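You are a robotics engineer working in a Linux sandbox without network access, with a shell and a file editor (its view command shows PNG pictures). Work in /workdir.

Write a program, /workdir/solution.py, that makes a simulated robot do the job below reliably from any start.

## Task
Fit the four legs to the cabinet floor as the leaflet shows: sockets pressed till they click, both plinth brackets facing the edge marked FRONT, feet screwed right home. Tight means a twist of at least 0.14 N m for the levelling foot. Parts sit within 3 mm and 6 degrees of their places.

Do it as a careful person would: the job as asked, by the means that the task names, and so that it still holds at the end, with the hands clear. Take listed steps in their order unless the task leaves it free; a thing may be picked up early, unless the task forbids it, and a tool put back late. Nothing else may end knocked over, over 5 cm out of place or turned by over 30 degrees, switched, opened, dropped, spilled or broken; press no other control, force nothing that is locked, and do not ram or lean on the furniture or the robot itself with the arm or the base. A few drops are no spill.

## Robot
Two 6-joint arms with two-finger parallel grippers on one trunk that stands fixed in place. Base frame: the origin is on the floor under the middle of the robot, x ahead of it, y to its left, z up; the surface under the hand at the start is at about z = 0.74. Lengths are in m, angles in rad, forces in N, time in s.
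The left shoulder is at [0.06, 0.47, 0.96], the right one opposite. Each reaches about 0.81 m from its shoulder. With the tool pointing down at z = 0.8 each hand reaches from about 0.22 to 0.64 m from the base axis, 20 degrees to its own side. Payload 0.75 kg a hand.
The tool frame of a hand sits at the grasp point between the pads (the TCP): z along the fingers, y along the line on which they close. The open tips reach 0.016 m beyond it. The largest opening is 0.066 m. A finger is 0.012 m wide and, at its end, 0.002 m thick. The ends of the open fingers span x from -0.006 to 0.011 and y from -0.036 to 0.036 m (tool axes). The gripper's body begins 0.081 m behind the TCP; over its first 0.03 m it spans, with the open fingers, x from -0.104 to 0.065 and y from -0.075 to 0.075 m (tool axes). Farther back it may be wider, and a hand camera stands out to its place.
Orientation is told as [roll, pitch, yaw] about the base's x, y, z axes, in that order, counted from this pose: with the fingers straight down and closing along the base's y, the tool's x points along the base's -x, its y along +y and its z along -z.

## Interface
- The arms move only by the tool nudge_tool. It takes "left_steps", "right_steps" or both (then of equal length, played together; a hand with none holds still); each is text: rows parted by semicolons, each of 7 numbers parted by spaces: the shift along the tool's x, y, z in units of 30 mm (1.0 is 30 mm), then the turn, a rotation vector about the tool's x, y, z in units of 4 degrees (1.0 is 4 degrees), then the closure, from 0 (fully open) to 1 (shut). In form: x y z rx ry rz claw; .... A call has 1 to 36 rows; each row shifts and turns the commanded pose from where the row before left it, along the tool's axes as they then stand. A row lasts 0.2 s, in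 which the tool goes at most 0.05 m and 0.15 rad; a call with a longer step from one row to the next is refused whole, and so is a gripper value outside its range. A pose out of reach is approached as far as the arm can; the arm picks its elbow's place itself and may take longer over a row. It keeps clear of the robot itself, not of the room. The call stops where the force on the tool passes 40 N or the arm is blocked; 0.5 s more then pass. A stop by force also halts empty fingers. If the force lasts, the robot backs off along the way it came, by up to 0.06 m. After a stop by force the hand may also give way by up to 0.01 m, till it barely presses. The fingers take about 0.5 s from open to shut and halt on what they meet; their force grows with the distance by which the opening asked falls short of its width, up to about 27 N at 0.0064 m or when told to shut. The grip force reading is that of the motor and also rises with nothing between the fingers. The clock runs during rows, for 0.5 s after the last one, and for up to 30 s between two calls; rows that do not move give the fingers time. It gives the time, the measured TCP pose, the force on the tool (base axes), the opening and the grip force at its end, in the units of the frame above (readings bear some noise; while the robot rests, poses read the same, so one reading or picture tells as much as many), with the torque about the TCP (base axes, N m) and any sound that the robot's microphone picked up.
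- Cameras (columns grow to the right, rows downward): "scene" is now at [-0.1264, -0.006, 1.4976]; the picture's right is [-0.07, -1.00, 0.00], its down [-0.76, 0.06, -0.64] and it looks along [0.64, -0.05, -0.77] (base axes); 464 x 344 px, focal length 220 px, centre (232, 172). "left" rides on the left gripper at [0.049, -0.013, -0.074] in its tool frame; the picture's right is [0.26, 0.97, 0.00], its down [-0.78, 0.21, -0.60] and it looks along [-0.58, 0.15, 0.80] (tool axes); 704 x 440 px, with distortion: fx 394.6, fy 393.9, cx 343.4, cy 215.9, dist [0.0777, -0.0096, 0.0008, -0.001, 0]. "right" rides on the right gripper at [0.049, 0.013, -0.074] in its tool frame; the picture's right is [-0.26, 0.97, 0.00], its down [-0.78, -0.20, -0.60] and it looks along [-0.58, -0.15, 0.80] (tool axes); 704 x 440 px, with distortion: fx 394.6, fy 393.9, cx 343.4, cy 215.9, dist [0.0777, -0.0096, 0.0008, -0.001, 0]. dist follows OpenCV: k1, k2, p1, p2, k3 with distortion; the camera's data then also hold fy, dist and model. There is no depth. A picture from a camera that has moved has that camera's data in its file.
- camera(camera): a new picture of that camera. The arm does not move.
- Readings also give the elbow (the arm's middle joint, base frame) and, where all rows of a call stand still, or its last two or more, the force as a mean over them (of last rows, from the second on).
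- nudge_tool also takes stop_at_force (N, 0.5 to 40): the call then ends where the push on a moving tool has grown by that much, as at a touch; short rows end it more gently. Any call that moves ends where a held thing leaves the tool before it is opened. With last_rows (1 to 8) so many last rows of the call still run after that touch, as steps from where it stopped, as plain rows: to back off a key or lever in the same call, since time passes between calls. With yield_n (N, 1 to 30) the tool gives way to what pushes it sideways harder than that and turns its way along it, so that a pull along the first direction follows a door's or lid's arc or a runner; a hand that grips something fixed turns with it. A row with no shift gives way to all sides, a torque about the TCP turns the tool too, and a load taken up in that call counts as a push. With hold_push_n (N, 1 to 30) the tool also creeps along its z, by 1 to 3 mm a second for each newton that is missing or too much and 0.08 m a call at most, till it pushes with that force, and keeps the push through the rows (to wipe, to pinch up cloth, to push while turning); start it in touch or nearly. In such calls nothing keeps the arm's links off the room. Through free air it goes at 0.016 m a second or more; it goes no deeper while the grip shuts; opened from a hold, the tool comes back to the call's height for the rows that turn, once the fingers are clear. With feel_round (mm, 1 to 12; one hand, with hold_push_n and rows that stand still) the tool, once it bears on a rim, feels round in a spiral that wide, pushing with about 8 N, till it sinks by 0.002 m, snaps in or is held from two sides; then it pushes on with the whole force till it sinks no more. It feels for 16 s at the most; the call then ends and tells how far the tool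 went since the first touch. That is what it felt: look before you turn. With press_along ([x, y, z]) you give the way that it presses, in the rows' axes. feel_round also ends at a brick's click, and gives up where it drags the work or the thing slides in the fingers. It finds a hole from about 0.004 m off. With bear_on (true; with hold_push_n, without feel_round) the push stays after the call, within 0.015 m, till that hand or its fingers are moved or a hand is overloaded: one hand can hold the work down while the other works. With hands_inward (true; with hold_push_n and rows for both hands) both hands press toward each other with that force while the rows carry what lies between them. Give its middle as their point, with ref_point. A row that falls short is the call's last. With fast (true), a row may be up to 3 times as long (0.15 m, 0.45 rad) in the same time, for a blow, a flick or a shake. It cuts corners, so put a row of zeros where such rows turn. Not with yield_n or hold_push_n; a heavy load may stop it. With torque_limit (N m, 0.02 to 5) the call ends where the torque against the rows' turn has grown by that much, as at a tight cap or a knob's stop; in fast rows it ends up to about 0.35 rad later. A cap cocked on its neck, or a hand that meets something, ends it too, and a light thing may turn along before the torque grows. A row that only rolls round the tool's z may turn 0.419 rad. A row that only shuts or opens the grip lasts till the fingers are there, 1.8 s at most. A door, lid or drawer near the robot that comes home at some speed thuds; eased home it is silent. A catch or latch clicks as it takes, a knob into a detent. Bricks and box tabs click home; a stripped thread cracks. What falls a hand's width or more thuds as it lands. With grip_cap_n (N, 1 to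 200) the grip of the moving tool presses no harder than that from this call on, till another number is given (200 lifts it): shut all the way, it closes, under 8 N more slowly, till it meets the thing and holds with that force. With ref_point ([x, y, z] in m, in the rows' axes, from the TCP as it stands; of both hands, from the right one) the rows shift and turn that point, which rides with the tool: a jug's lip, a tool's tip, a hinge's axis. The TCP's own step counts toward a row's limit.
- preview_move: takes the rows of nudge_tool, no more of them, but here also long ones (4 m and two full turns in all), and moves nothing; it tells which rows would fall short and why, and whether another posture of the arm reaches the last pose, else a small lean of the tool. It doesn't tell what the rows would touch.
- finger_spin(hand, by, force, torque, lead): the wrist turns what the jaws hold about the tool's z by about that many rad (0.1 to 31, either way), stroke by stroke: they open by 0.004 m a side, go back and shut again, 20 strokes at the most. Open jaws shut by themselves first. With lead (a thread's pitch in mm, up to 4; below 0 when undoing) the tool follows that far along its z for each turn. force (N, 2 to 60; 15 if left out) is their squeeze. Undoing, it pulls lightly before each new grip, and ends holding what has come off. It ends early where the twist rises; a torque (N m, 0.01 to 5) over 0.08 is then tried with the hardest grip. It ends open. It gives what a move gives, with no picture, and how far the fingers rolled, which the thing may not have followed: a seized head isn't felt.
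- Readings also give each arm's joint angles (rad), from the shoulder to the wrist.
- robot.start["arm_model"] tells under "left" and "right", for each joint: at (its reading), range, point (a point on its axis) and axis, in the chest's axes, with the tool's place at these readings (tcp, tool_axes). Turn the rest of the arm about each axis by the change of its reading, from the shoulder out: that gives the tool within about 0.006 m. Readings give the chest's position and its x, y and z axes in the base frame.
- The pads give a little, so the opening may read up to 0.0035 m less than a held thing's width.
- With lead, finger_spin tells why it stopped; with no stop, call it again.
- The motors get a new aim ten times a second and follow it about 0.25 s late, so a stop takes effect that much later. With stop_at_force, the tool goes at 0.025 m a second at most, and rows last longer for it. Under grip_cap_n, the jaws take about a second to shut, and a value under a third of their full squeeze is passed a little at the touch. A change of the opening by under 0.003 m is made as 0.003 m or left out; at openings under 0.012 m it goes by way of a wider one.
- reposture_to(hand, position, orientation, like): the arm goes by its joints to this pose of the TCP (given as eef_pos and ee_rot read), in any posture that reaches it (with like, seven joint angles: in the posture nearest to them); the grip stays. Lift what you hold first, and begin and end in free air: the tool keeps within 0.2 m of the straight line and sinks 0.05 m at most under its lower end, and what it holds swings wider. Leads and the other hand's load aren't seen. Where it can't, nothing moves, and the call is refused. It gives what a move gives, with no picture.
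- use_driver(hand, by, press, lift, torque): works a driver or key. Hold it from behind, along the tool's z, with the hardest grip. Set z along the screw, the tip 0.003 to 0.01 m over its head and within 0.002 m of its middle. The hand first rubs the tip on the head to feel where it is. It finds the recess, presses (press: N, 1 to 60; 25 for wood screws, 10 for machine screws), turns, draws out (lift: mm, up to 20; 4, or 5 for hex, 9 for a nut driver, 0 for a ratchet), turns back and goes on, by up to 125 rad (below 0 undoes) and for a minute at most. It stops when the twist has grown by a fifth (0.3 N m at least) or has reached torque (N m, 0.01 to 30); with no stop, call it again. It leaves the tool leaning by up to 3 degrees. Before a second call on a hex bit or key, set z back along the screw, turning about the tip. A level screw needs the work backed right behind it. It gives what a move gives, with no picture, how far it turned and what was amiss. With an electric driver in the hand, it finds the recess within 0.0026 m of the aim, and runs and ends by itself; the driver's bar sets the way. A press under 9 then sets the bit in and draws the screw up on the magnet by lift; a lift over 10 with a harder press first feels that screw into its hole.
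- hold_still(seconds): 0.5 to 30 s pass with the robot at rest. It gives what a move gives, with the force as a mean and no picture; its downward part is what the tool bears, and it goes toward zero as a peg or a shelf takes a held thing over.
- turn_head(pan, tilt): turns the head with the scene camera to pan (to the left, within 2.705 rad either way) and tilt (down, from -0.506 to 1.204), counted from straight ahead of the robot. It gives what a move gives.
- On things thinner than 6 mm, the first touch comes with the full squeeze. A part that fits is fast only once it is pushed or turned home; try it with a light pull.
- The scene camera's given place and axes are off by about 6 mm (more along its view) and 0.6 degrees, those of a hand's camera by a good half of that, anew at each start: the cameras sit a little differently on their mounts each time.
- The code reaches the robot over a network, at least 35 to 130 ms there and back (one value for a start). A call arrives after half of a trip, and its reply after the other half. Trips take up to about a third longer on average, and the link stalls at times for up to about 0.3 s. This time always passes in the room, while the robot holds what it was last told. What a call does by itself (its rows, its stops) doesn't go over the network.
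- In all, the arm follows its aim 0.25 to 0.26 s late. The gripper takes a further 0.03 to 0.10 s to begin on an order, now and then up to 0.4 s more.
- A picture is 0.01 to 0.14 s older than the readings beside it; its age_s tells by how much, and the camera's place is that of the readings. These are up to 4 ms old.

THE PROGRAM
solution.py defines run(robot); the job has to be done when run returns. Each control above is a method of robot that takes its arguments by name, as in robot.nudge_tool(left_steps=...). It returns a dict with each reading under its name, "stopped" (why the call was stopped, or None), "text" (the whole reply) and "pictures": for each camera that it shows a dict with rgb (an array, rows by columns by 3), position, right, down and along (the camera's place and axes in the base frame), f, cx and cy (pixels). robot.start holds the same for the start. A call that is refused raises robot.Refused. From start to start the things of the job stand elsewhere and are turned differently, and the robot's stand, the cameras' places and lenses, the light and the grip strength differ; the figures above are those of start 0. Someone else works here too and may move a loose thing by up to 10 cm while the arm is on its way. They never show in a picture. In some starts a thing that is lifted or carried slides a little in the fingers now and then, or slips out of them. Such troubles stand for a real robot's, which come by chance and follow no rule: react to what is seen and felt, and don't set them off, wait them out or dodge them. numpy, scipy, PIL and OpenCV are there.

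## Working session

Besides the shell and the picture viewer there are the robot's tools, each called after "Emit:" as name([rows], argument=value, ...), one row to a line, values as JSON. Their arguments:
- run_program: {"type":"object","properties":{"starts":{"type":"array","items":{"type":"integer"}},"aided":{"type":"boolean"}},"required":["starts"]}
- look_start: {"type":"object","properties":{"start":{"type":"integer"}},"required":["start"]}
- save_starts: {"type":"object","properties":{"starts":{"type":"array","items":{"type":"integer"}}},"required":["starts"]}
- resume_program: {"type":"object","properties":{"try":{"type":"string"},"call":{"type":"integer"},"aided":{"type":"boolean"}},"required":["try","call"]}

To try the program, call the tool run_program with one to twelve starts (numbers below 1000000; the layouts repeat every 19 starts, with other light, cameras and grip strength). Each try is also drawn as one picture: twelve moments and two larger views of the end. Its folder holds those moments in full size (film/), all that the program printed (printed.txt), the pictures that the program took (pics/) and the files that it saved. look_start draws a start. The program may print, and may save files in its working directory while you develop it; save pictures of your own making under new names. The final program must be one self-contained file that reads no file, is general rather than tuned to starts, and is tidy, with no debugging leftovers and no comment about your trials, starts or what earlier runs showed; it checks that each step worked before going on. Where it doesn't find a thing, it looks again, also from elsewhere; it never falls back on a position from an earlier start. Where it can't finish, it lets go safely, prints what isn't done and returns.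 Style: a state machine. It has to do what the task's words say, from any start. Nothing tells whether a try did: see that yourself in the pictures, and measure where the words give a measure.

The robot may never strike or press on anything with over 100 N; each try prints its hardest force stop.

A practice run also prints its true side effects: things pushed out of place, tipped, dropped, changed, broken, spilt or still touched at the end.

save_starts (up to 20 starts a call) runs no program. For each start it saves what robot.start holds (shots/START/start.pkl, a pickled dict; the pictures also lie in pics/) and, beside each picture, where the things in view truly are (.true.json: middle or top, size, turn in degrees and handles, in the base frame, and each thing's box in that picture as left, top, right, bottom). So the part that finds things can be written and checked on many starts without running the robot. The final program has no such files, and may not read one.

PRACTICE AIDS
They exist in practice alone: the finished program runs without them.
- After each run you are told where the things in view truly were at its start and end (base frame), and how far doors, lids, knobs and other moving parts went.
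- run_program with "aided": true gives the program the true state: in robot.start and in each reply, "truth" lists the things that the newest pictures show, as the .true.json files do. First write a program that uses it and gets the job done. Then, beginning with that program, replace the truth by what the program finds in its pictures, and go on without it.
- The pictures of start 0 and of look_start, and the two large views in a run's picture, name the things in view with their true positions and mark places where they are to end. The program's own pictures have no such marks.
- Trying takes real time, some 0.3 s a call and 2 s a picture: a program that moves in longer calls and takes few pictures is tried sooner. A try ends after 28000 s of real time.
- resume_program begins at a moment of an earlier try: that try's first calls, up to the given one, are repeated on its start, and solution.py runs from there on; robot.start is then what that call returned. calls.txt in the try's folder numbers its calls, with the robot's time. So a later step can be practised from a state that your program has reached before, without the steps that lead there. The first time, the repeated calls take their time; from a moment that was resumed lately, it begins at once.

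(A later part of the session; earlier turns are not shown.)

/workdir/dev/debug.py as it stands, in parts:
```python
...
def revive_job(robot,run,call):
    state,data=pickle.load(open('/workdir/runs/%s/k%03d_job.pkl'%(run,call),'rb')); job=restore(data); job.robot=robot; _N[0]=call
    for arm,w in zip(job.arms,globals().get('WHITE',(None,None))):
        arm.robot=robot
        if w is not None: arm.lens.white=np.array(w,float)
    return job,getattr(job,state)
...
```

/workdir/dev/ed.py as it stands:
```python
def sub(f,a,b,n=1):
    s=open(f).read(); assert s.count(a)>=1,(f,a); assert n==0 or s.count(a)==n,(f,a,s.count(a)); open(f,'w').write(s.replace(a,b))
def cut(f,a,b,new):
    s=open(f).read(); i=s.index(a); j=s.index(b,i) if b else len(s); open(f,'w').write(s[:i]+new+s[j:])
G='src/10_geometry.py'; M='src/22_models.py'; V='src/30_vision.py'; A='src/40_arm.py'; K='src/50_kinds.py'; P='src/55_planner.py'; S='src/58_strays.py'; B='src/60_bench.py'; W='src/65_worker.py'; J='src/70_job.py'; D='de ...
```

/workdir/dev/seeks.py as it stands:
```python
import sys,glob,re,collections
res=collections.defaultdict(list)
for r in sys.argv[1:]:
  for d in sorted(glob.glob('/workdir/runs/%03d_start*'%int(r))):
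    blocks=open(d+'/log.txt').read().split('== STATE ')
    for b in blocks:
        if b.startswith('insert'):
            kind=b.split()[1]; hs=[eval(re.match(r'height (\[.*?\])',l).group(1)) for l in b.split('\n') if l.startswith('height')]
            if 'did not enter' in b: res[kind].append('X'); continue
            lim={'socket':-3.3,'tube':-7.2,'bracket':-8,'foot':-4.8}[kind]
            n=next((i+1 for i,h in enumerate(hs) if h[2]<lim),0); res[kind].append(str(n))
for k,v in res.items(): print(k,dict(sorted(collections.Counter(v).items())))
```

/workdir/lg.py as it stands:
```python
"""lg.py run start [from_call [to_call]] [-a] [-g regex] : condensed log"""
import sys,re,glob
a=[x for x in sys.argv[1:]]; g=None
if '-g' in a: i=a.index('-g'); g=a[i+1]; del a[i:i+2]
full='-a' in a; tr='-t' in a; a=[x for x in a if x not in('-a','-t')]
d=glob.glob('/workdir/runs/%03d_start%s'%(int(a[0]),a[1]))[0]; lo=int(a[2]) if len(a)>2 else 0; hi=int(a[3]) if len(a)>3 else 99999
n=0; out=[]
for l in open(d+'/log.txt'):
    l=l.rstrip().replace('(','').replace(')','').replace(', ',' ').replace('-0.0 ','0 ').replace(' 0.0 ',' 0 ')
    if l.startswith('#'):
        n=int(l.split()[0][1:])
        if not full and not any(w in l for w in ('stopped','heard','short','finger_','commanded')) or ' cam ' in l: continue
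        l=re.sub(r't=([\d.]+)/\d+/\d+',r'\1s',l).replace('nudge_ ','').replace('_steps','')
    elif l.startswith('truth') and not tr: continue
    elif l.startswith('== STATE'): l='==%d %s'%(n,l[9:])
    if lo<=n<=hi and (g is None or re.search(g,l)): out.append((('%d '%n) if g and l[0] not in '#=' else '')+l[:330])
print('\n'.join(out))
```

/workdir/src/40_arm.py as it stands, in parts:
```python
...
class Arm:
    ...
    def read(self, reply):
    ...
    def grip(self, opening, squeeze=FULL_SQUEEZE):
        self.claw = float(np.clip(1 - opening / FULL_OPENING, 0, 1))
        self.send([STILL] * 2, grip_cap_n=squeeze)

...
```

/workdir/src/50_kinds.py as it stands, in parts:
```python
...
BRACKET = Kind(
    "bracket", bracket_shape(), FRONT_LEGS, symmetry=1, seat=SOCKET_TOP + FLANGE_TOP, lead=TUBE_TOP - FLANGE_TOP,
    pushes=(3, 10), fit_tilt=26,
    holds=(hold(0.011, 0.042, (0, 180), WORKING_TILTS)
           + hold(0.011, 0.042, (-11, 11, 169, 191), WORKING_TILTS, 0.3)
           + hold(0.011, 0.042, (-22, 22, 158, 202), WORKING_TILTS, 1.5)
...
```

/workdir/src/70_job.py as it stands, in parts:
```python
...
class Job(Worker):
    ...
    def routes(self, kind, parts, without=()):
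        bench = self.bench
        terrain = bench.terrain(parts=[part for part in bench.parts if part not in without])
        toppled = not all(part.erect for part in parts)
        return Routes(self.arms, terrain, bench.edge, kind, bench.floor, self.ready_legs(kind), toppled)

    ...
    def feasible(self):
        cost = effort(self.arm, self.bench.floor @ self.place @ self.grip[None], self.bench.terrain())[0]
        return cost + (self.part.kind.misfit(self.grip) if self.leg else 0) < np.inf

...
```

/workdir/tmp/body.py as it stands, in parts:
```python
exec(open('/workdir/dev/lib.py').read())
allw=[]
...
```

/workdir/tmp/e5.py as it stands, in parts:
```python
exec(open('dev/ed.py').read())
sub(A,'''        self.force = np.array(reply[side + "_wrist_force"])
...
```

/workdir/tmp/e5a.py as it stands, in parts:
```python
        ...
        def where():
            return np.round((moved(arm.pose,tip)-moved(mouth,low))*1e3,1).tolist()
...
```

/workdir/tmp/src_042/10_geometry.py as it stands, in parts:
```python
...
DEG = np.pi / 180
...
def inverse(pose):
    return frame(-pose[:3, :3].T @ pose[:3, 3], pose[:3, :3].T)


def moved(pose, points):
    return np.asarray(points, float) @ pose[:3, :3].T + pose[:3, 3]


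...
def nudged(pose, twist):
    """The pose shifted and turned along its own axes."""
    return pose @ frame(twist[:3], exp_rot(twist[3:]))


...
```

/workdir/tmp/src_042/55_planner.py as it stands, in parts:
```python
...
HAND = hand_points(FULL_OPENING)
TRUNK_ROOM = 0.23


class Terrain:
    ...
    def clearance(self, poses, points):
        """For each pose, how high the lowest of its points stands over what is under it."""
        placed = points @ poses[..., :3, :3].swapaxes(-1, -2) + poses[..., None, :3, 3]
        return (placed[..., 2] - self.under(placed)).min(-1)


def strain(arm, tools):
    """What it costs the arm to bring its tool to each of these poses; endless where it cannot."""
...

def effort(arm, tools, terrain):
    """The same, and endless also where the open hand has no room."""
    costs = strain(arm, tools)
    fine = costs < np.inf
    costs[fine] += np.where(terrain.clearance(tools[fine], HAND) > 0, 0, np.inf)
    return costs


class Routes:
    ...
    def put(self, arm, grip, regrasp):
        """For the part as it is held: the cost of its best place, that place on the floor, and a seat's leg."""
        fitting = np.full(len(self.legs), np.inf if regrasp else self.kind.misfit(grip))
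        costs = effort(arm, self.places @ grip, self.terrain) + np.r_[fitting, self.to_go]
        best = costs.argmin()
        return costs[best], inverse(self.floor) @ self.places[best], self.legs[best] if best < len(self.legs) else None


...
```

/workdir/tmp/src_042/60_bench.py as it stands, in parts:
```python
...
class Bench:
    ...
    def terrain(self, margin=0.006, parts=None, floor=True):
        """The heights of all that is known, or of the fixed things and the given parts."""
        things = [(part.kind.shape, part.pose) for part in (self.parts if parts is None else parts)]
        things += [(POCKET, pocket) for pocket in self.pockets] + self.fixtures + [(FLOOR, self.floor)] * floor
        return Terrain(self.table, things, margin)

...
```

```bash
cd /workdir && cat > tmp/a.py <<'EOF'
exec(open('/workdir/dev/lib.py').read())
log=lambda *a:None
for call,d in ((416,[0.3,-0.1,1.4,0,-0.2,0.2]),(431,[0.5,0.4,0.9,-0.1,0,0.7]),(462,[0.9,0.1,1.0,0.1,-0.9,-0.3]),(477,[0.9,-0.4,1.8,0.1,-0.5,-0.8])):
    job,st=revive_job(None,'055_start124',call)
    st()
    part,arm=job.part,job.arm
    job.bench.known.remove(part)
    r=job.routes(BRACKET,[part])
    g0=job.grip; g1=inverse(nudged(inverse(g0),np.array(d)*np.r_[[1e-3]*3,[DEG]*3]))
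    for g in (g0,g1):
        T=r.places[len(r.legs):]@g
        s=strain(arm,T); c=r.terrain.clearance(T,HAND)
        ok=np.isfinite(s)&np.isfinite(r.to_go)
        print(call,'put',r.put(arm,g,False)[0],'strain ok',ok.sum(),'best clearance',c[ok].max() if ok.any() else None, 'tip',moved(g,HAND)[:,2].min())
EOF
python3 tmp/a.py; grep -n "def terrain" -A14 src/60_bench.py; grep -n "def crowding" -A22 src/60_bench.py
```

```text
416 put 8.92137448474595 strain ok 176 best clearance 0.001579012499834831 tip 0.0015789942416531491
416 put 8.889476508573807 strain ok 176 best clearance 0.0002650520845678406 tip 0.00026503382638610323
431 put 10.212796289435868 strain ok 145 best clearance 0.0015889560417198245 tip 0.001588937783538056
431 put 10.207515130494325 strain ok 145 best clearance 0.0006274900735573352 tip 0.0006274718153756534
462 put 11.654951502327535 strain ok 106 best clearance 0.001739196844915858 tip 0.0017391785867341449
462 put 11.444209026245808 strain ok 116 best clearance 0.0005627740416359606 tip 0.0005627557834542544
477 put 10.212796289435868 strain ok 145 best clearance 0.0015889560417198245 tip 0.001588937783538056
477 put inf strain ok 147 best clearance -6.386115446344043e-06 tip -6.404373628098731e-06
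102:    def terrain(self, margin=0.006, parts=None, floor=True):
103-        """The heights of all that is known, or of the fixed things and the given parts."""
104-        things = [(part.kind.shape, part.pose) for part in (self.parts if parts is None else parts)]
105-        things += [(POCKET, pocket) for pocket in self.pockets] + self.fixtures + [(FLOOR, self.floor)] * floor
106-        return Terrain(self.table, things, margin)
107-
108:    def terrain_round(self, part, margin=0.006):
109-        return self.terrain(margin, [other for other in self.parts if other is not part])
110-
111-    def crowding(self, part, tools, widths):
112-        """What it costs to take a part with the tool at these poses, where the part has these widths:
113-        nothing if the wide open hand has room to spare, more if only a snug one has, or barely."""
114-        roomy, tight = self.terrain_round(part), self.terrain_round(part, 0.003)
115-        hands = np.array([hand_points(snug(width)) for width in widths])
116-        room = roomy.clearance(tools, HAND), roomy.clearance(tools, hands), tight.clearance(tools, hands)
117-        return np.select(np.greater(room, 0), (0, 3, 8), np.inf)
118-
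119-    def on_floor(self, pose):
120-        return np.all(np.abs((inverse(self.floor) @ pose)[:2, 3]) < FLOOR_HALF)
121-
122-    def work_place(self, arms, legs, origin):
111:    def crowding(self, part, tools, widths):
112-        """What it costs to take a part with the tool at these poses, where the part has these widths:
113-        nothing if the wide open hand has room to spare, more if only a snug one has, or barely."""
114-        roomy, tight = self.terrain_round(part), self.terrain_round(part, 0.003)
115-        hands = np.array([hand_points(snug(width)) for width in widths])
116-        room = roomy.clearance(tools, HAND), roomy.clearance(tools, hands), tight.clearance(tools, hands)
117-        return np.select(np.greater(room, 0), (0, 3, 8), np.inf)
118-
119-    def on_floor(self, pose):
120-        return np.all(np.abs((inverse(self.floor) @ pose)[:2, 3]) < FLOOR_HALF)
121-
122-    def work_place(self, arms, legs, origin):
123-        """The place nearest to its origin at which the floor has these legs in easy reach and over
124-        the table, and to which it can slide without meeting anything."""
125-        floor, terrain = self.floor, self.terrain(0.008, self.loose(), floor=False)
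126-        rim = np.vstack(FLOOR.points[:4])[::2] + (0.002 - FLOOR_THICK) * UP
127-        options = np.mgrid[-0.2:0.001:0.01, -0.1:0.101:0.01, -20:21:4].reshape(3, -1).T
128-        places = np.array([shifted(origin, (x, y, 0)) @ upright(yaw=yaw * DEG) for x, y, yaw in options])
129-        tools = np.array([places @ on_leg(leg, FOOT.seat + 0.02) @ tool_at((0, 0, 0)) for leg in legs])
130-        stretch = np.min([np.linalg.norm(arm.wrist(tools), axis=-1) / arm.span for arm in arms], 0).max(0)
131-        overhang = self.edge - np.min([(places @ on_leg(leg, 0))[:, 0, 3] for leg in FRONT_LEGS], 0)
132-        blocked = sum(terrain.clearance(floor + share * (places - floor), rim) < 0 for share in np.linspace(0.2, 1, 5))
133-        way = np.hypot(*options.T[:2]) + 0.1 * np.abs(options[:, 2] * DEG)
```

```bash
cd /workdir && python3 - <<'EOF'
exec(open('dev/ed.py').read())
sub(P,'''def effort(arm, tools, terrain):
    """The same, and endless also where the open hand has no room."""
''','''def effort(arm, tools, terrain, room=0.0):
    """The same, and endless also where the open hand has less than that room."""
''')
sub(P,'np.where(terrain.clearance(tools[fine], HAND) > 0, 0, np.inf)','np.where(terrain.clearance(tools[fine], HAND) > room, 0, np.inf)')
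sub(P,'effort(arm, self.places @ grip, self.terrain) +','effort(arm, self.places @ grip, self.terrain, -GRIP_DOUBT) +')
sub(P,'TRUNK_ROOM = 0.23\n','TRUNK_ROOM = 0.23\nGRIP_DOUBT = 0.003\n')
sub(J,'self.grip[None], self.bench.terrain())[0]','self.grip[None], self.bench.terrain(), -GRIP_DOUBT)[0]')
EOF
python3 dev/seeks.py 55 | tail -20; for s in 126 134; do python3 lg.py 55 $s -a | grep -B9 -A3 -E "SETBACK (the fingers|a bracket is not)" | cut -c1-170; echo ----; done
```

```text
socket {'1': 34, '2': 10, '6': 3, '7': 1}
tube {'0': 2, '1': 13, '2': 30, '3': 2, '4': 1}
bracket {'1': 8, '2': 13, '3': 2, '7': 1}
foot {'1': 48}
#445 735.2s left=2 [0.7091 0.289 0.7592] [-5.8 1.5 2.1] 0.0659
line_up 0 [-3.7 -4.4 -4.1] 0.58
#446 736.3s left=2 [0.7122 0.2938 0.7573] [-5.7 1.2 1.8] 0.0659
line_up 1 [-0.6  0.5 -1. ] 0.3
close_on [1.2 0 0.4 0 0.3 0.0] 0.0419 0.066
#447 737.5s left=2 grip_cap_n=200 [0.7145 0.2937 0.7586] [-1.7 0.4 1.5] 0.0565
#448 738.7s left=2 grip_cap_n=200 [0.7135 0.2938 0.7575] [-1.8 0.4 0.8] 0.0661
#449 740.4s left=5 [0.7072 0.2977 0.8113] [5.4 -1.4 -1.1] 0.0661
#450 741.4s left=2 grip_cap_n=200 [0.7072 0.2978 0.8115] [6.2 -1.6 -2.5] 0.0661
SETBACK the fingers did not get hold of a bracket
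==450 search bracket left -1 -1
#451 744.9s left=14 [0.5802 0.2947 0.9291] [-0.4 0.2 -1.0] 0.0661
#453 748.8s left=15 [0.604 0.3922 0.9301] [-4.6 1.0 -1.4] 0.0661
----
==427 inspect bracket left -1 1
#428 697.9s left=8 [0.2734 0.1511 0.8609] [-0.2 -0.8 1.0] 0.0657
sight left 1.0 102 [-0.3 0.4 0 0.0 0 -0.1]
side bracket 0.75 82 [1.2 0.6 -0.8 -0.1 0 0.7]
==429 choose bracket left -1 1
chosen bracket left 11.6 [0.708 0.3784 0.7403 -15.1 0.0] tilt 22 tool 22
==429 pick bracket left -1 1
#430 703.2s left=20 [0.683 0.3942 0.7855] [0.5 -0.5 1.9] 0.0657
confirm bracket 0 0 [-9.2 16.3 0 0.0 0 0.1]
SETBACK a bracket is not where it was
==431 search bracket left -1 1
#432 706.4s left=12 [0.5824 0.3775 0.9256] [0.5 0 -1.7] 0.0657
#434 710.5s left=15 [0.5511 0.4834 0.9349] [3.4 0.2 -0.6] 0.0657
----
```

```bash
cd /workdir && python3 lg.py 55 126 425 475 -a | grep -E "==|chosen|place|held|SETBACK|confirm|down|close_on|stray|found" | cut -c1-170; cat dev/seeks.py
```

```text
==425 insert bracket right -1 -1
==438 inspect bracket right -1 -1
==440 choose bracket right -1 -1
chosen bracket left 14.0 [0.7155 0.2978 0.7407 -49.1 0.0] tilt 36 tool 36
==440 pick bracket left -1 -1
confirm bracket 0.81 122 [1.7 1.2 0 0.0 0 1.3]
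close_on [1.2 0 0.4 0 0.3 0.0] 0.0419 0.066
SETBACK the fingers did not get hold of a bracket
==450 search bracket left -1 -1
stray bracket 1.33 [0.91 0.9  0.91] 0.84 [0.721 0.2856 0.7397 -70.4 0.6]
stray bracket 1.32 [0.91 0.9  0.91] 0.83 [0.721 0.2856 0.7397 -70.4 0.6]
stray bracket 1.32 [0.91 0.9  0.91] 0.83 [0.721 0.2856 0.7397 -70.4 0.6]
==458 choose bracket left -1 -1
chosen bracket left 13.9 [0.721 0.2856 0.7405 -70.4 0.0] tilt 36 tool 36
==458 pick bracket left -1 -1
confirm bracket 0.74 135 [0.9 -1.2 0 0.0 0 -0.3]
close_on [-1.1 -0.2 -0.2 0.2 0.1 -0.2] 0.0469 0.066
held bracket 0.68 117 [-0.2 -1.0 0.4 -1.7 0.1 0.1] 0.0455
held bracket 0.69 118 [-0.1 -1.1 0.5 -1.8 0.1 0.1] 0.0455
==466 carry bracket left -1 -1
place 9.1 None [-0.03 0.035 0 -75.0 0.0] tool 38
held bracket 0.77 122 [0.0 0.2 0.7 1.9 0.1 -0.1] 0.0455
==470 set_down bracket left None
down [1.6 -0.6 1.2 0.3 -0.1 -0.3] [-2.2  4.7  6.4]
import sys,glob,re,collections
res=collections.defaultdict(list)
for r in sys.argv[1:]:
  for d in sorted(glob.glob('/workdir/runs/%03d_start*'%int(r))):
    blocks=open(d+'/log.txt').read().split('== STATE ')
    for b in blocks:
        if b.startswith('insert'):
            kind=b.split()[1]; hs=[eval(re.match(r'height (\[.*?\])',l).group(1)) for l in b.split('\n') if l.startswith('height')]
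            if 'did not enter' in b: res[kind].append('X'); continue
            lim={'socket':-3.3,'tube':-7.2,'bracket':-8,'foot':-4.8}[kind]
            n=next((i+1 for i,h in enumerate(hs) if h[2]<lim),0); res[kind].append(str(n))
for k,v in res.items(): print(k,dict(sorted(collections.Counter(v).items())))
```

```bash
cd /workdir && for d in runs/055_start*; do echo -n "$d "; grep -o -h -E "heard[^;]*" $d/log.txt | sed -E 's/[0-9.]+//g' | cut -c1-60 | sort | uniq -c | tr '\n' ' '; echo; done; sed -n 1,39p dev/debug.py
```

```text
runs/055_start124       4 heard: snap 
runs/055_start125       4 heard: snap 
runs/055_start126       4 heard: snap 
runs/055_start127       4 heard: snap 
runs/055_start128       4 heard: snap 
runs/055_start129       4 heard: snap 
runs/055_start130       4 heard: snap 
runs/055_start131       4 heard: snap 
runs/055_start132       4 heard: snap 
runs/055_start133       4 heard: snap 
runs/055_start134       4 heard: snap 
runs/055_start135       4 heard: snap 
# development-only helpers, prepended to dev builds
import time, pickle, os, traceback
np.set_printoptions(precision=4,suppress=True,linewidth=200)
_LOG=[None]; _N=[0]; _SHOTS=[True]
def f6(t): return np.round(np.asarray(t)*np.r_[[1e3]*3,[1/DEG]*3],1).tolist()
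def xyz(p): return [round(p[0,3],4),round(p[1,3],4),round(p[2,3],4),round(yaw_of(p)/DEG,1),round(lean_of(p)/DEG,1)]
def log(*a):
    if _LOG[0] is not None:
        _LOG[0].write(' '.join(str(x) for x in a).replace('np.float64','')+'\n'); _LOG[0].flush()
def shot(pic,tag,items):
    if _LOG[0] is None or not _SHOTS[0]: return
    im=(255*(pic.rgb/255.)**0.6).astype(np.uint8)
    for shape,pose in items:
        o=Outline(pic,shape,pose)
        for p,s in zip(o.pixels,o.sides): cv2.circle(im,(int(p[0]*16),int(p[1]*16)),12,(255,0,0) if s else (0,255,255),-1,cv2.LINE_AA,4)
    k=0
    while os.path.exists('v%03d_%s%s.jpg'%(_N[0],tag,k or '')): k+=1
    cv2.imwrite('v%03d_%s%s.jpg'%(_N[0],tag,k or ''),im[::-1,::-1,::-1] if pic.size[0]>500 else im[...,::-1])
def keep(tag,obj):
    if _LOG[0] is not None: pickle.dump(obj,open('k%03d_%s.pkl'%(_N[0],tag),'wb'))
def plain(pic): return dict(rgb=pic.rgb.astype(np.uint8),focal=pic.focal,centre=pic.centre,dist=pic.dist,pose=pic.pose)
class Tap:
    def __init__(s,robot):
        s.r=robot; s.start=robot.start; s.Refused=robot.Refused; s.truth=robot.start.get('truth'); s.t0=time.time()
        _LOG[0]=open('log.txt','w'); cv2.setNumThreads(1)
        with open('raw.pkl','wb') as f: pickle.dump(('start',{},{**{x:v for x,v in s.start.items() if x not in('pictures','truth')},'pictures':{h:{**p,'rgb':p['rgb'][:2,:2]} for h,p in (s.start.get('pictures') or {}).items()}}),f)
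    def __getattr__(s,name):
        def call(**k):
            t=time.time(); r=getattr(s.r,name)(**k); _N[0]+=1
            if r.get('truth'): s.truth=r['truth']
            with open('raw.pkl','ab') as f: pickle.dump((name,k,{x:v for x,v in r.items() if x not in('pictures','truth')}),f)
            extra=[l for l in r['text'].split('\n') if not any(l.startswith(x) for x in ('left_','right_','time_s','chest','head pan','truth','stops so far')) and 'joints allow' not in l]
            a=' '.join('%s=%s'%(x,v if not x.endswith('steps') else len(v.split(';'))) for x,v in k.items())
            h='left' if 'left_steps' in k or k.get('hand')=='left' else 'right'
            if name=='camera': log('#%d'%_N[0],'cam',a,[l for l in extra if l.startswith('heard')] or '')
            else: log('#%d'%_N[0],'t=%s/%d/%d'%(r.get('time_s'),time.time()-s.t0,time.process_time()),name[:6],a,*[r.get(h+x) for x in('_eef_pos','_wrist_force','_opening')],' '.join(extra)[:300])
            return r
        return call
```

```bash
cd /workdir && python3 build.py final && awk 'length>120' solution.py | wc -l && grep -n -E "dbg|log\(|shot\(|chaos|Tap|checkpoint|open\(|pickle|truth" solution.py; python3 -m pyflakes solution.py 2>&1 | head; cat src/00_head.py src/20_shapes.py src/30_vision.py | grep -v '#dbg'
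```

```text
final 2242 lines
0
438:                layers = [np.log(rgb.mean(2) + 25)]
440:                layers = [-np.log(np.minimum(r, b) + 60)]
442:                layers = [2.0 * np.log((g + 20) / (r + 20)), 0.4 * np.log(r + 25)]
444:                layers = [1.5 * np.log((r + 25) / (b + 25)), np.log(g + 25)]
python3.13: No module named pyflakes
"""Fits the four legs to the cabinet floor: sockets, tubes, plinth brackets, then feet.

The hand cameras measure everything against edge models of the parts. The floor itself
serves to calibrate the arms, and is drawn nearer for the legs that are out of reach.
"""

import copy

import cv2
import numpy as np
from scipy.spatial import ConvexHull
from scipy.spatial.transform import Rotation
# ----------------------------------------------------------------------------
# Edge models of the parts
# ----------------------------------------------------------------------------

class Shape:
    """Sampled edges of a thing, and the convex solids that can hide them.

    An edge's side is +1 where the thing's own colour lies to the left of it, seen
    from above; otherwise the side is worked out from the silhouette."""

    def __init__(self, colour):
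        self.colour = colour
        self.points, self.tangents, self.sides = [], [], []
        self.solids, self.corners, self.barrels = [], [], []

    def edge(self, points, tangents, side=0):
        self.points.append(points)
        self.tangents.append(np.broadcast_to(unit(tangents), points.shape))
        self.sides.append(np.full(len(points), side))

    def line(self, a, b, count, side=0):
        a, b = np.array(a, float), np.array(b, float)
        self.edge(a + np.outer((np.arange(count) + 0.5) / count, b - a), b - a, side)

    def arc(self, radius, z, count, centre=(0, 0), span=(0, 2 * np.pi), side=0):
        a = span[0] + (span[1] - span[0]) * (np.arange(count) + 0.5) / count
        self.edge(np.c_[centre[0] + radius * np.cos(a), centre[1] + radius * np.sin(a), np.full(count, z)],
                  np.c_[-np.sin(a), np.cos(a), np.zeros(count)], side)

    def rectangle(self, xs, ys, z, counts, side=0):
        corners = [(xs[0], ys[0], z), (xs[1], ys[0], z), (xs[1], ys[1], z), (xs[0], ys[1], z)]
        for i in range(4):
            self.line(corners[i], corners[(i + 1) % 4], counts[i % 2], side)

    def hull(self, corners):
        planes = np.unique(ConvexHull(corners).equations.round(7), axis=0)
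        self.solids.append(planes)
        self.corners.append(np.array(corners))

    def prism(self, polygon, zs):
        self.hull([(x, y, z) for x, y in polygon for z in zs])

    def box(self, xs, ys, zs, counts, solid=True):
        if solid:
            self.prism([(x, y) for x in xs for y in ys], zs)
        for z in zs:
            self.rectangle(xs, ys, z, counts)
        for x in xs:
            for y in ys:
                self.line((x, y, zs[0]), (x, y, zs[1]), counts[2])

    def cylinder(self, radius, zs, counts, centre=(0, 0), rims=(0, 1), solid=True):
        if solid:
            self.prism(ring_points(radius, np.arange(32) * np.pi / 16) + centre, zs)
        for i in rims:
            self.arc(radius, zs[i], counts[0], centre)
        self.barrels.append((np.array(centre, float), radius, zs, counts[1]))

    def samples(self, eye):
        """All edge samples, with the outlines of the cylinders as seen from the eye."""
        extra = Shape(self.colour)
        for centre, radius, zs, count in self.barrels:
            offset = eye[:2] - centre
            half = np.arccos(min(radius / np.linalg.norm(offset), 1.0))
            for a in np.arctan2(offset[1], offset[0]) + np.array([half, -half]):
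                x, y = centre + radius * np.array([np.cos(a), np.sin(a)])
                extra.line((x, y, zs[0]), (x, y, zs[1]), count)
        return (np.vstack(self.points + extra.points), np.vstack(self.tangents + extra.tangents),
                np.concatenate(self.sides + extra.sides))

    def entries(self, eye, points, length=1.0, margin=0.0):
        """At what share of their way the lines from the eye to the points enter the shape; endless if they miss it."""
        shares, rays = np.full(len(points), np.inf), points - eye
        for planes in self.solids:
            depth = planes[:, :3] @ eye + planes[:, 3] - margin
            rate = rays @ planes[:, :3].T
            rate[np.abs(rate) < 1e-12] = 1e-12
            cross = -depth / rate
            enter = np.where(rate < 0, cross, 0.0).max(1, initial=0.0)
            leave = np.where(rate > 0, cross, length).min(1, initial=length)
            shares = np.where(enter < leave, np.minimum(shares, enter), shares)
        return shares

    def blocks(self, eye, points, length=1.0, margin=0.0):
        """Whether the sight lines from the eye to the points pass through the shape."""
        return self.entries(eye, points, length, margin) < np.inf
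# ----------------------------------------------------------------------------
# Fitting the models to pictures
# ----------------------------------------------------------------------------

def halved(image):
    return cv2.resize(image, None, fx=0.5, fy=0.5, interpolation=cv2.INTER_AREA)


class Picture:
    """One camera picture. pose is where the camera is believed to be, and white how it shows the floor.
    screens are the shapes that stand in its view, as (shape, pose in the camera's frame, margin)."""

    def __init__(self, data):
        self.rgb = np.asarray(data["rgb"], np.float32)
        self.size = np.array(self.rgb.shape[1::-1])
        self.focal = np.array([data["f"], data.get("fy", data["f"])], float)
        self.centre = np.array([data["cx"], data["cy"]], float)
        self.dist = np.array(data.get("dist", np.zeros(5)), float)
        self.pose = frame(data["position"], nearest_rotation(np.array([data["right"], data["down"], data["along"]]).T))
        self.screens = []
        self.channels = {}
        self.white = np.full(3, 200.0)

    def showing(self, rgb):
        """A picture of the same camera with other contents."""
        other = copy.copy(self)
        other.rgb, other.screens, other.channels = rgb, [], {}
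        return other

    def behind(self, things, margin):
        """The same picture with further screens, for shapes at poses in the base frame."""
        other = copy.copy(self)
        other.screens = self.screens + [(shape, inverse(self.pose) @ pose, margin) for shape, pose in things]
        return other

    def pixels(self, points):
        """Pixels of points given in the camera's frame."""
        xy = np.clip(points[..., :2] / np.maximum(points[..., 2:], 1e-4), -1.5, 1.5)
        x, y = xy[..., 0], xy[..., 1]
        k1, k2, p1, p2, k3 = self.dist
        r2 = x * x + y * y
        gain = 1 + r2 * (k1 + r2 * (k2 + r2 * k3))
        return np.stack([x * gain + 2 * p1 * x * y + p2 * (r2 + 2 * x * x),
                         y * gain + p1 * (r2 + 2 * y * y) + 2 * p2 * x * y], -1) * self.focal + self.centre

    def project(self, points):
        return self.pixels(moved(inverse(self.pose), points))

    def on_plane(self, pixels, z):
        """Where the sight lines of the pixels meet the level z."""
        matrix = np.array([[self.focal[0], 0, self.centre[0]], [0, self.focal[1], self.centre[1]], [0, 0, 1]])
        flat = cv2.undistortPoints(np.array(pixels, float).reshape(-1, 1, 2), matrix, self.dist)[:, 0]
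        rays = np.c_[flat, np.ones(len(flat))] @ self.pose[:3, :3].T
        return self.pose[:3, 3] + rays * ((z - self.pose[2, 3]) / np.minimum(rays[:, 2], -1e-3))[:, None]

    def colours_at(self, points):
        """The colours of those of the points that are in plain view."""
        pixels = self.project(points)
        x, y = pixels[self.inside(pixels) & ~self.hidden(moved(inverse(self.pose), points))].astype(int).T
        return self.rgb[y, x]

    def inside(self, pixels, border=3):
        return np.all((pixels >= border) & (pixels < self.size - border), -1)

    def channel(self, colour):
        """The picture in values in which things of that colour are low."""
        if colour not in self.channels:
            rgb = cv2.GaussianBlur(self.rgb, (0, 0), 0.8)
            r, g, b = rgb.transpose(2, 0, 1)
            if colour == "black":
                layers = [np.log(rgb.mean(2) + 25)]
            elif colour == "white":
                layers = [-np.log(np.minimum(r, b) + 60)]
            elif colour == "orange":
                layers = [2.0 * np.log((g + 20) / (r + 20)), 0.4 * np.log(r + 25)]
            else:
                layers = [1.5 * np.log((r + 25) / (b + 25)), np.log(g + 25)]
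            self.channels[colour] = [layer.astype(np.float32) for layer in layers]
        return self.channels[colour]

    def edge_maps(self, colour):
        """Half-size maps of how near an edge of each direction is: sixteen directions in
        which the colour begins, then eight for edges of either sign."""
        if (colour, "edges") not in self.channels:
            small = [halved(layer) for layer in self.channel(colour)]
            slopes = np.array([[cv2.Sobel(layer, -1, dx, 1 - dx) / 8 for dx in (1, 0)] for layer in small])
            total = np.sum(slopes ** 2, (0, 1)) + 1e-9
            maps = np.empty((24,) + total.shape, np.float32)
            for k, (x, y) in enumerate(np.float32(ring_points(1, np.arange(8) * np.pi / 8))):
                across = x * slopes[:, 0] + y * slopes[:, 1]
                power = np.sum(across ** 2, 0)
                strength = np.maximum(np.sqrt(power) * (power / total) ** 4 - 0.008, 0)
                strength /= strength + 0.04
                for index, part in ((k, across[0] < 0), (k + 8, across[0] >= 0)):
                    widened = cv2.dilate(strength * part, np.ones((3, 3), np.uint8))
                    maps[index] = 0.7 * cv2.GaussianBlur(widened, (0, 0), 1.0) + 0.3 * strength * part
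                maps[k + 16] = np.maximum(maps[k], maps[k + 8])
            self.channels[colour, "edges"] = maps
        return self.channels[colour, "edges"]

    def hidden(self, points):
        """Whether points in the camera's frame lie behind one of the screens."""
        hit = np.zeros(len(points), bool)
        for shape, pose, margin in self.screens:
            back = inverse(pose)
            hit |= shape.blocks(back[:3, 3], moved(back, points), margin=margin)
        return hit

    def covered(self, level, edge=0.0):
        """A half-size mask of where the screens hide the level z, or where that lies short of x = edge."""
        grid = np.stack(np.meshgrid(np.arange(2, self.size[0], 4), np.arange(2, self.size[1], 4)), -1)
        points = self.on_plane(grid, level)
        mask = np.uint8(self.hidden(moved(inverse(self.pose), points)) | (points[:, 0] < edge)).reshape(grid.shape[:2])
        return cv2.dilate(cv2.resize(mask, tuple(self.size // 2), interpolation=cv2.INTER_NEAREST), np.ones((5, 5))) > 0

    def shows(self, colour):
        """A half-size mask of what has that colour."""
        small = halved(cv2.GaussianBlur(self.rgb, (0, 0), 1.2))
        r, g, b = ((small + 4) / (self.white + 4)).transpose(2, 0, 1)
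        return {"black": (r < 0.55) & (b > (0.45 + 0.7 * r) * r) & (b < 1.25 * r + 0.02),
                "grey": (g > 0.25) & (g < 0.82) & (b > 0.82 * r) & (b < 1.15 * r),
                "orange": (r > 0.3) & (g < 0.7 * r) & (b < 0.5 * r),
                "blue": b > 1.25 * r + 0.04}[colour]

    def spots(self, mask, z, step, within=2.0):
        """The points of a level grid over the table that show within a half-size mask."""
        grid = np.mgrid[0.18:0.92:step, -0.66:0.66:step].reshape(2, -1).T
        points = moved(inverse(self.pose), np.c_[grid, np.full(len(grid), z)])
        pixels = self.pixels(points)
        index = np.flatnonzero(self.inside(pixels) & (points[:, 2] > 0.05) & (np.linalg.norm(points, axis=1) < within))
        x, y = (pixels[index] / 2).astype(int).T
        return grid[index[mask[y, x]]]


class Outline:
    """The visible edge samples of a shape at a pose in the camera's frame. A whole
    outline keeps those that lie outside the picture or behind its screens."""

    def __init__(self, picture, shape, pose, whole=False):
        eye = inverse(pose)[:3, 3]
        points, tangents, sides = shape.samples(eye)
        placed = moved(pose, points)
        index = np.flatnonzero((placed[:, 2] > 0.01) & (whole | picture.inside(picture.pixels(placed))))
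        index = index[~shape.blocks(eye, points[index], margin=-0.0002)]
        index = index if whole else index[~picture.hidden(placed[index])]
        points, tangents, sides = points[index], tangents[index], sides[index].astype(float)
        sight = points - eye
        left = unit(np.cross(tangents, sight)) * np.linalg.norm(sight, axis=1, keepdims=True) * 2 / picture.focal[0]
        covered = [shape.blocks(eye, points + way * left, length=9.0).astype(float) for way in (1, -1)]
        self.sides = np.where(sides != 0, sides, covered[0] - covered[1])
        self.points, self.edges = points, (points, tangents, self.sides)
        self.pixels = picture.pixels(moved(pose, points))
        self.along = unit(picture.pixels(moved(pose, points + 1e-4 * tangents)) - self.pixels)
        self.normals = np.c_[self.along[:, 1], -self.along[:, 0]]


def edge_strength(picture, colour, outline, reach):
    """How much of an edge there is at each whole step across each sample, from -reach to reach."""
    steps = np.arange(-reach - 2, reach + 3, dtype=np.float32)
    grid = (outline.pixels[:, None, None] + outline.normals[:, None, None] * steps[:, None]
            + outline.along[:, None, None] * np.array([-1.5, 0, 1.5])[:, None, None]).astype(np.float32)
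    grid = grid.reshape(-1, len(steps), 2)
    slopes = []
    for layer in picture.channel(colour):
        profile = cv2.remap(layer, grid, None, cv2.INTER_LINEAR, borderMode=cv2.BORDER_REPLICATE)
        profile = profile.reshape(-1, 3, len(steps)).mean(1)
        slopes.append((profile[:, 2:] - profile[:, :-2]) / 2)
    strength = np.sqrt(sum(slope ** 2 for slope in slopes))
    if colour != "grey":
        strength[slopes[0] * outline.sides[:, None] > 0] = 0
    return strength


def find_edges(picture, colour, outline, reach):
    """For each sample the offset to the likeliest edge across it, and that edge's weight."""
    strength = edge_strength(picture, colour, outline, reach)
    before, here, after = strength[:, :-2], strength[:, 1:-1], strength[:, 2:]
    steps = np.arange(-reach, reach + 1)
    nearness = np.exp(-0.5 * (steps / (0.8 * reach)) ** 2)
    merit = np.where((here >= before) & (here > after), here / (here + 0.04), 0) * nearness
    pick = (np.arange(len(here)), merit.argmax(1))
    bend = np.minimum(before[pick] - 2 * here[pick] + after[pick], -1e-9)
    offsets = steps[pick[1]] + np.clip(0.5 * (before[pick] - after[pick]) / bend, -0.5, 0.5)
    return offsets, np.where(merit[pick] > 0, np.clip((here[pick] - 0.012) / 0.03, 0, 1), 0)


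class Fit:
    """A fitted pose in the camera's frame. match is the share of the sure edges that were
    found, support their number, and information what the picture alone tells of the pose."""

    def __init__(self, pose, match=0.0, support=0.0, information=np.zeros((6, 6))):
        self.pose, self.match, self.support, self.information = pose, match, support, information


def pose_slopes(picture, pose, points, normals):
    """Pixels of the points, and how they move across their edges with a twist of the pose."""
    pixels = picture.pixels(moved(pose, points))
    step = 1e-5
    rate = np.stack([np.sum((picture.pixels(moved(pose, points + step * axis)) - pixels) * normals, 1)
                     for axis in np.eye(3)], 1) / step
    return pixels, np.c_[rate, np.cross(points, rate)]


def refine(picture, shape, pose, doubt, prior=None, reaches=(6, 4, 3, 2)):
    """Pulls a pose in the camera's frame onto the picture's edges. It is held to the prior
    pose as far as doubt, the covariance of its twist, demands."""
    prior = pose if prior is None else prior
    stiffness = np.linalg.inv(doubt)
    for reach in reaches:
        outline = Outline(picture, shape, pose)
        if len(outline.points) < 8:
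            return Fit(pose)
        offsets, weights = find_edges(picture, shape.colour, outline, reach)
        targets = outline.pixels + outline.normals * offsets[:, None]
        for width in (0.7 * reach, 0.45 * reach, 0.3 * reach):
            pixels, slopes = pose_slopes(picture, pose, outline.points, outline.normals)
            misses = np.sum((targets - pixels) * outline.normals, 1)
            trust = weights / (1 + (misses / max(width, 0.8)) ** 2) ** 2 / max(width, 0.8) ** 2
            information = slopes.T @ (slopes * trust[:, None])
            pull = slopes.T @ (trust * misses) - stiffness @ gap(prior, pose)
            pose = nudged(pose, np.linalg.solve(information + stiffness, pull))
    hits = weights * np.exp(-0.5 * (misses / 1.2) ** 2)
    sure = outline.sides != 0
    return Fit(pose, hits[sure].sum() / max(sure.sum(), 1), hits.sum(), information)


def merits(picture, colour, points, tangents, sides, poses, covered=None):
    """How well edge samples lie on the picture's edges at each of many poses in the camera's frame."""
    keep = slice(None, None, 1 + len(points) // 110)
    sides = sides[keep] * (colour != "grey")
    turns = poses[:, :3, :3].transpose(0, 2, 1).astype(np.float32)
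    points = points[keep].astype(np.float32) @ turns + poses[:, None, :3, 3].astype(np.float32)
    tangents = tangents[keep].astype(np.float32) @ turns
    along = tangents[..., :2] - points[..., :2] * (tangents[..., 2:] / points[..., 2:])
    direction = np.rint(np.arctan2(-along[..., 0], along[..., 1]) * (8 / np.pi)).astype(int)
    layer = np.where(sides == 0, 16 + direction % 8, (direction + 8 * (sides < 0)) % 16)
    pixels = picture.pixels(points)
    x, y = np.clip(np.rint(pixels / 2 - 0.25).astype(int), 0, picture.size // 2 - 1).transpose(2, 0, 1)
    seen = picture.inside(pixels) if covered is None else picture.inside(pixels) & ~covered[y, x]
    return np.where(seen, picture.edge_maps(colour)[layer, y, x], 0.15).mean(1)


def locate(picture, shape, pose, doubt, count=2000, tries=3):
    """Searches round a pose in the camera's frame, as far as the doubt in it suggests,
    and refines the likeliest finds."""
    outline = Outline(picture, shape, pose)
    if len(outline.points) < 8:
        return Fit(pose)
    random, root = np.random.default_rng(0), np.linalg.cholesky(doubt)

    def rate(draws):
        likelihood = 1 - 0.006 * np.sum(draws ** 2, 1)
        return merits(picture, shape.colour, *outline.edges, twisted(pose, draws @ root.T)) * likelihood

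    draws = random.normal(size=(count, 6))
    draws = draws[np.argsort(-rate(draws))[:12]]
    for width in (0.3, 0.15, 0.07):
        near = draws[:, None] + random.normal(size=(12, 40, 6)) * width * (np.arange(40) > 0)[:, None]
        rating = rate(near.reshape(-1, 6)).reshape(12, 40)
        draws = near[np.arange(12), rating.argmax(1)]
    starts = [pose] + list(twisted(pose, draws[np.argsort(-rating.max(1))[:tries]] @ root.T))
    fits = [refine(picture, shape, start, doubt, pose) for start in starts]
    return max(fits, key=lambda fit: fit.support * (1 + fit.match))


def detect(picture, shape, rest, spots, yaws, most, spacing=0.025):
    """The likeliest poses of a shape that lies in its resting pose at one of the spots, turned by one of the yaws."""
    view, covered = inverse(picture.pose), picture.covered(rest[2, 3])
    tiles = np.floor(spots / (4 * spacing))
    ratings, poses = [np.zeros(0)], [np.zeros((0, 4, 4))]
    for tile in np.unique(tiles, axis=0):
        here = spots[np.all(tiles == tile, 1)]
        for k, yaw in enumerate(yaws):
            middle = upright(*here.mean(0), 0, yaw) @ rest
            if k % 3 == 0:
                outline = Outline(picture, shape, view @ middle, whole=True)
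            poses.append(np.tile(middle, (len(here), 1, 1)))
            poses[-1][:, :2, 3] += here - here.mean(0)
            ratings.append(merits(picture, shape.colour, *outline.edges, view @ poses[-1], covered))
    ratings, poses, finds = np.concatenate(ratings), np.concatenate(poses), []
    while len(finds) < most and ratings.max(initial=0) > 0.25:
        finds.append(poses[ratings.argmax()])
        ratings[np.linalg.norm(poses[:, :2, 3] - finds[-1][:2, 3], axis=1) < spacing] = 0
    return finds
```

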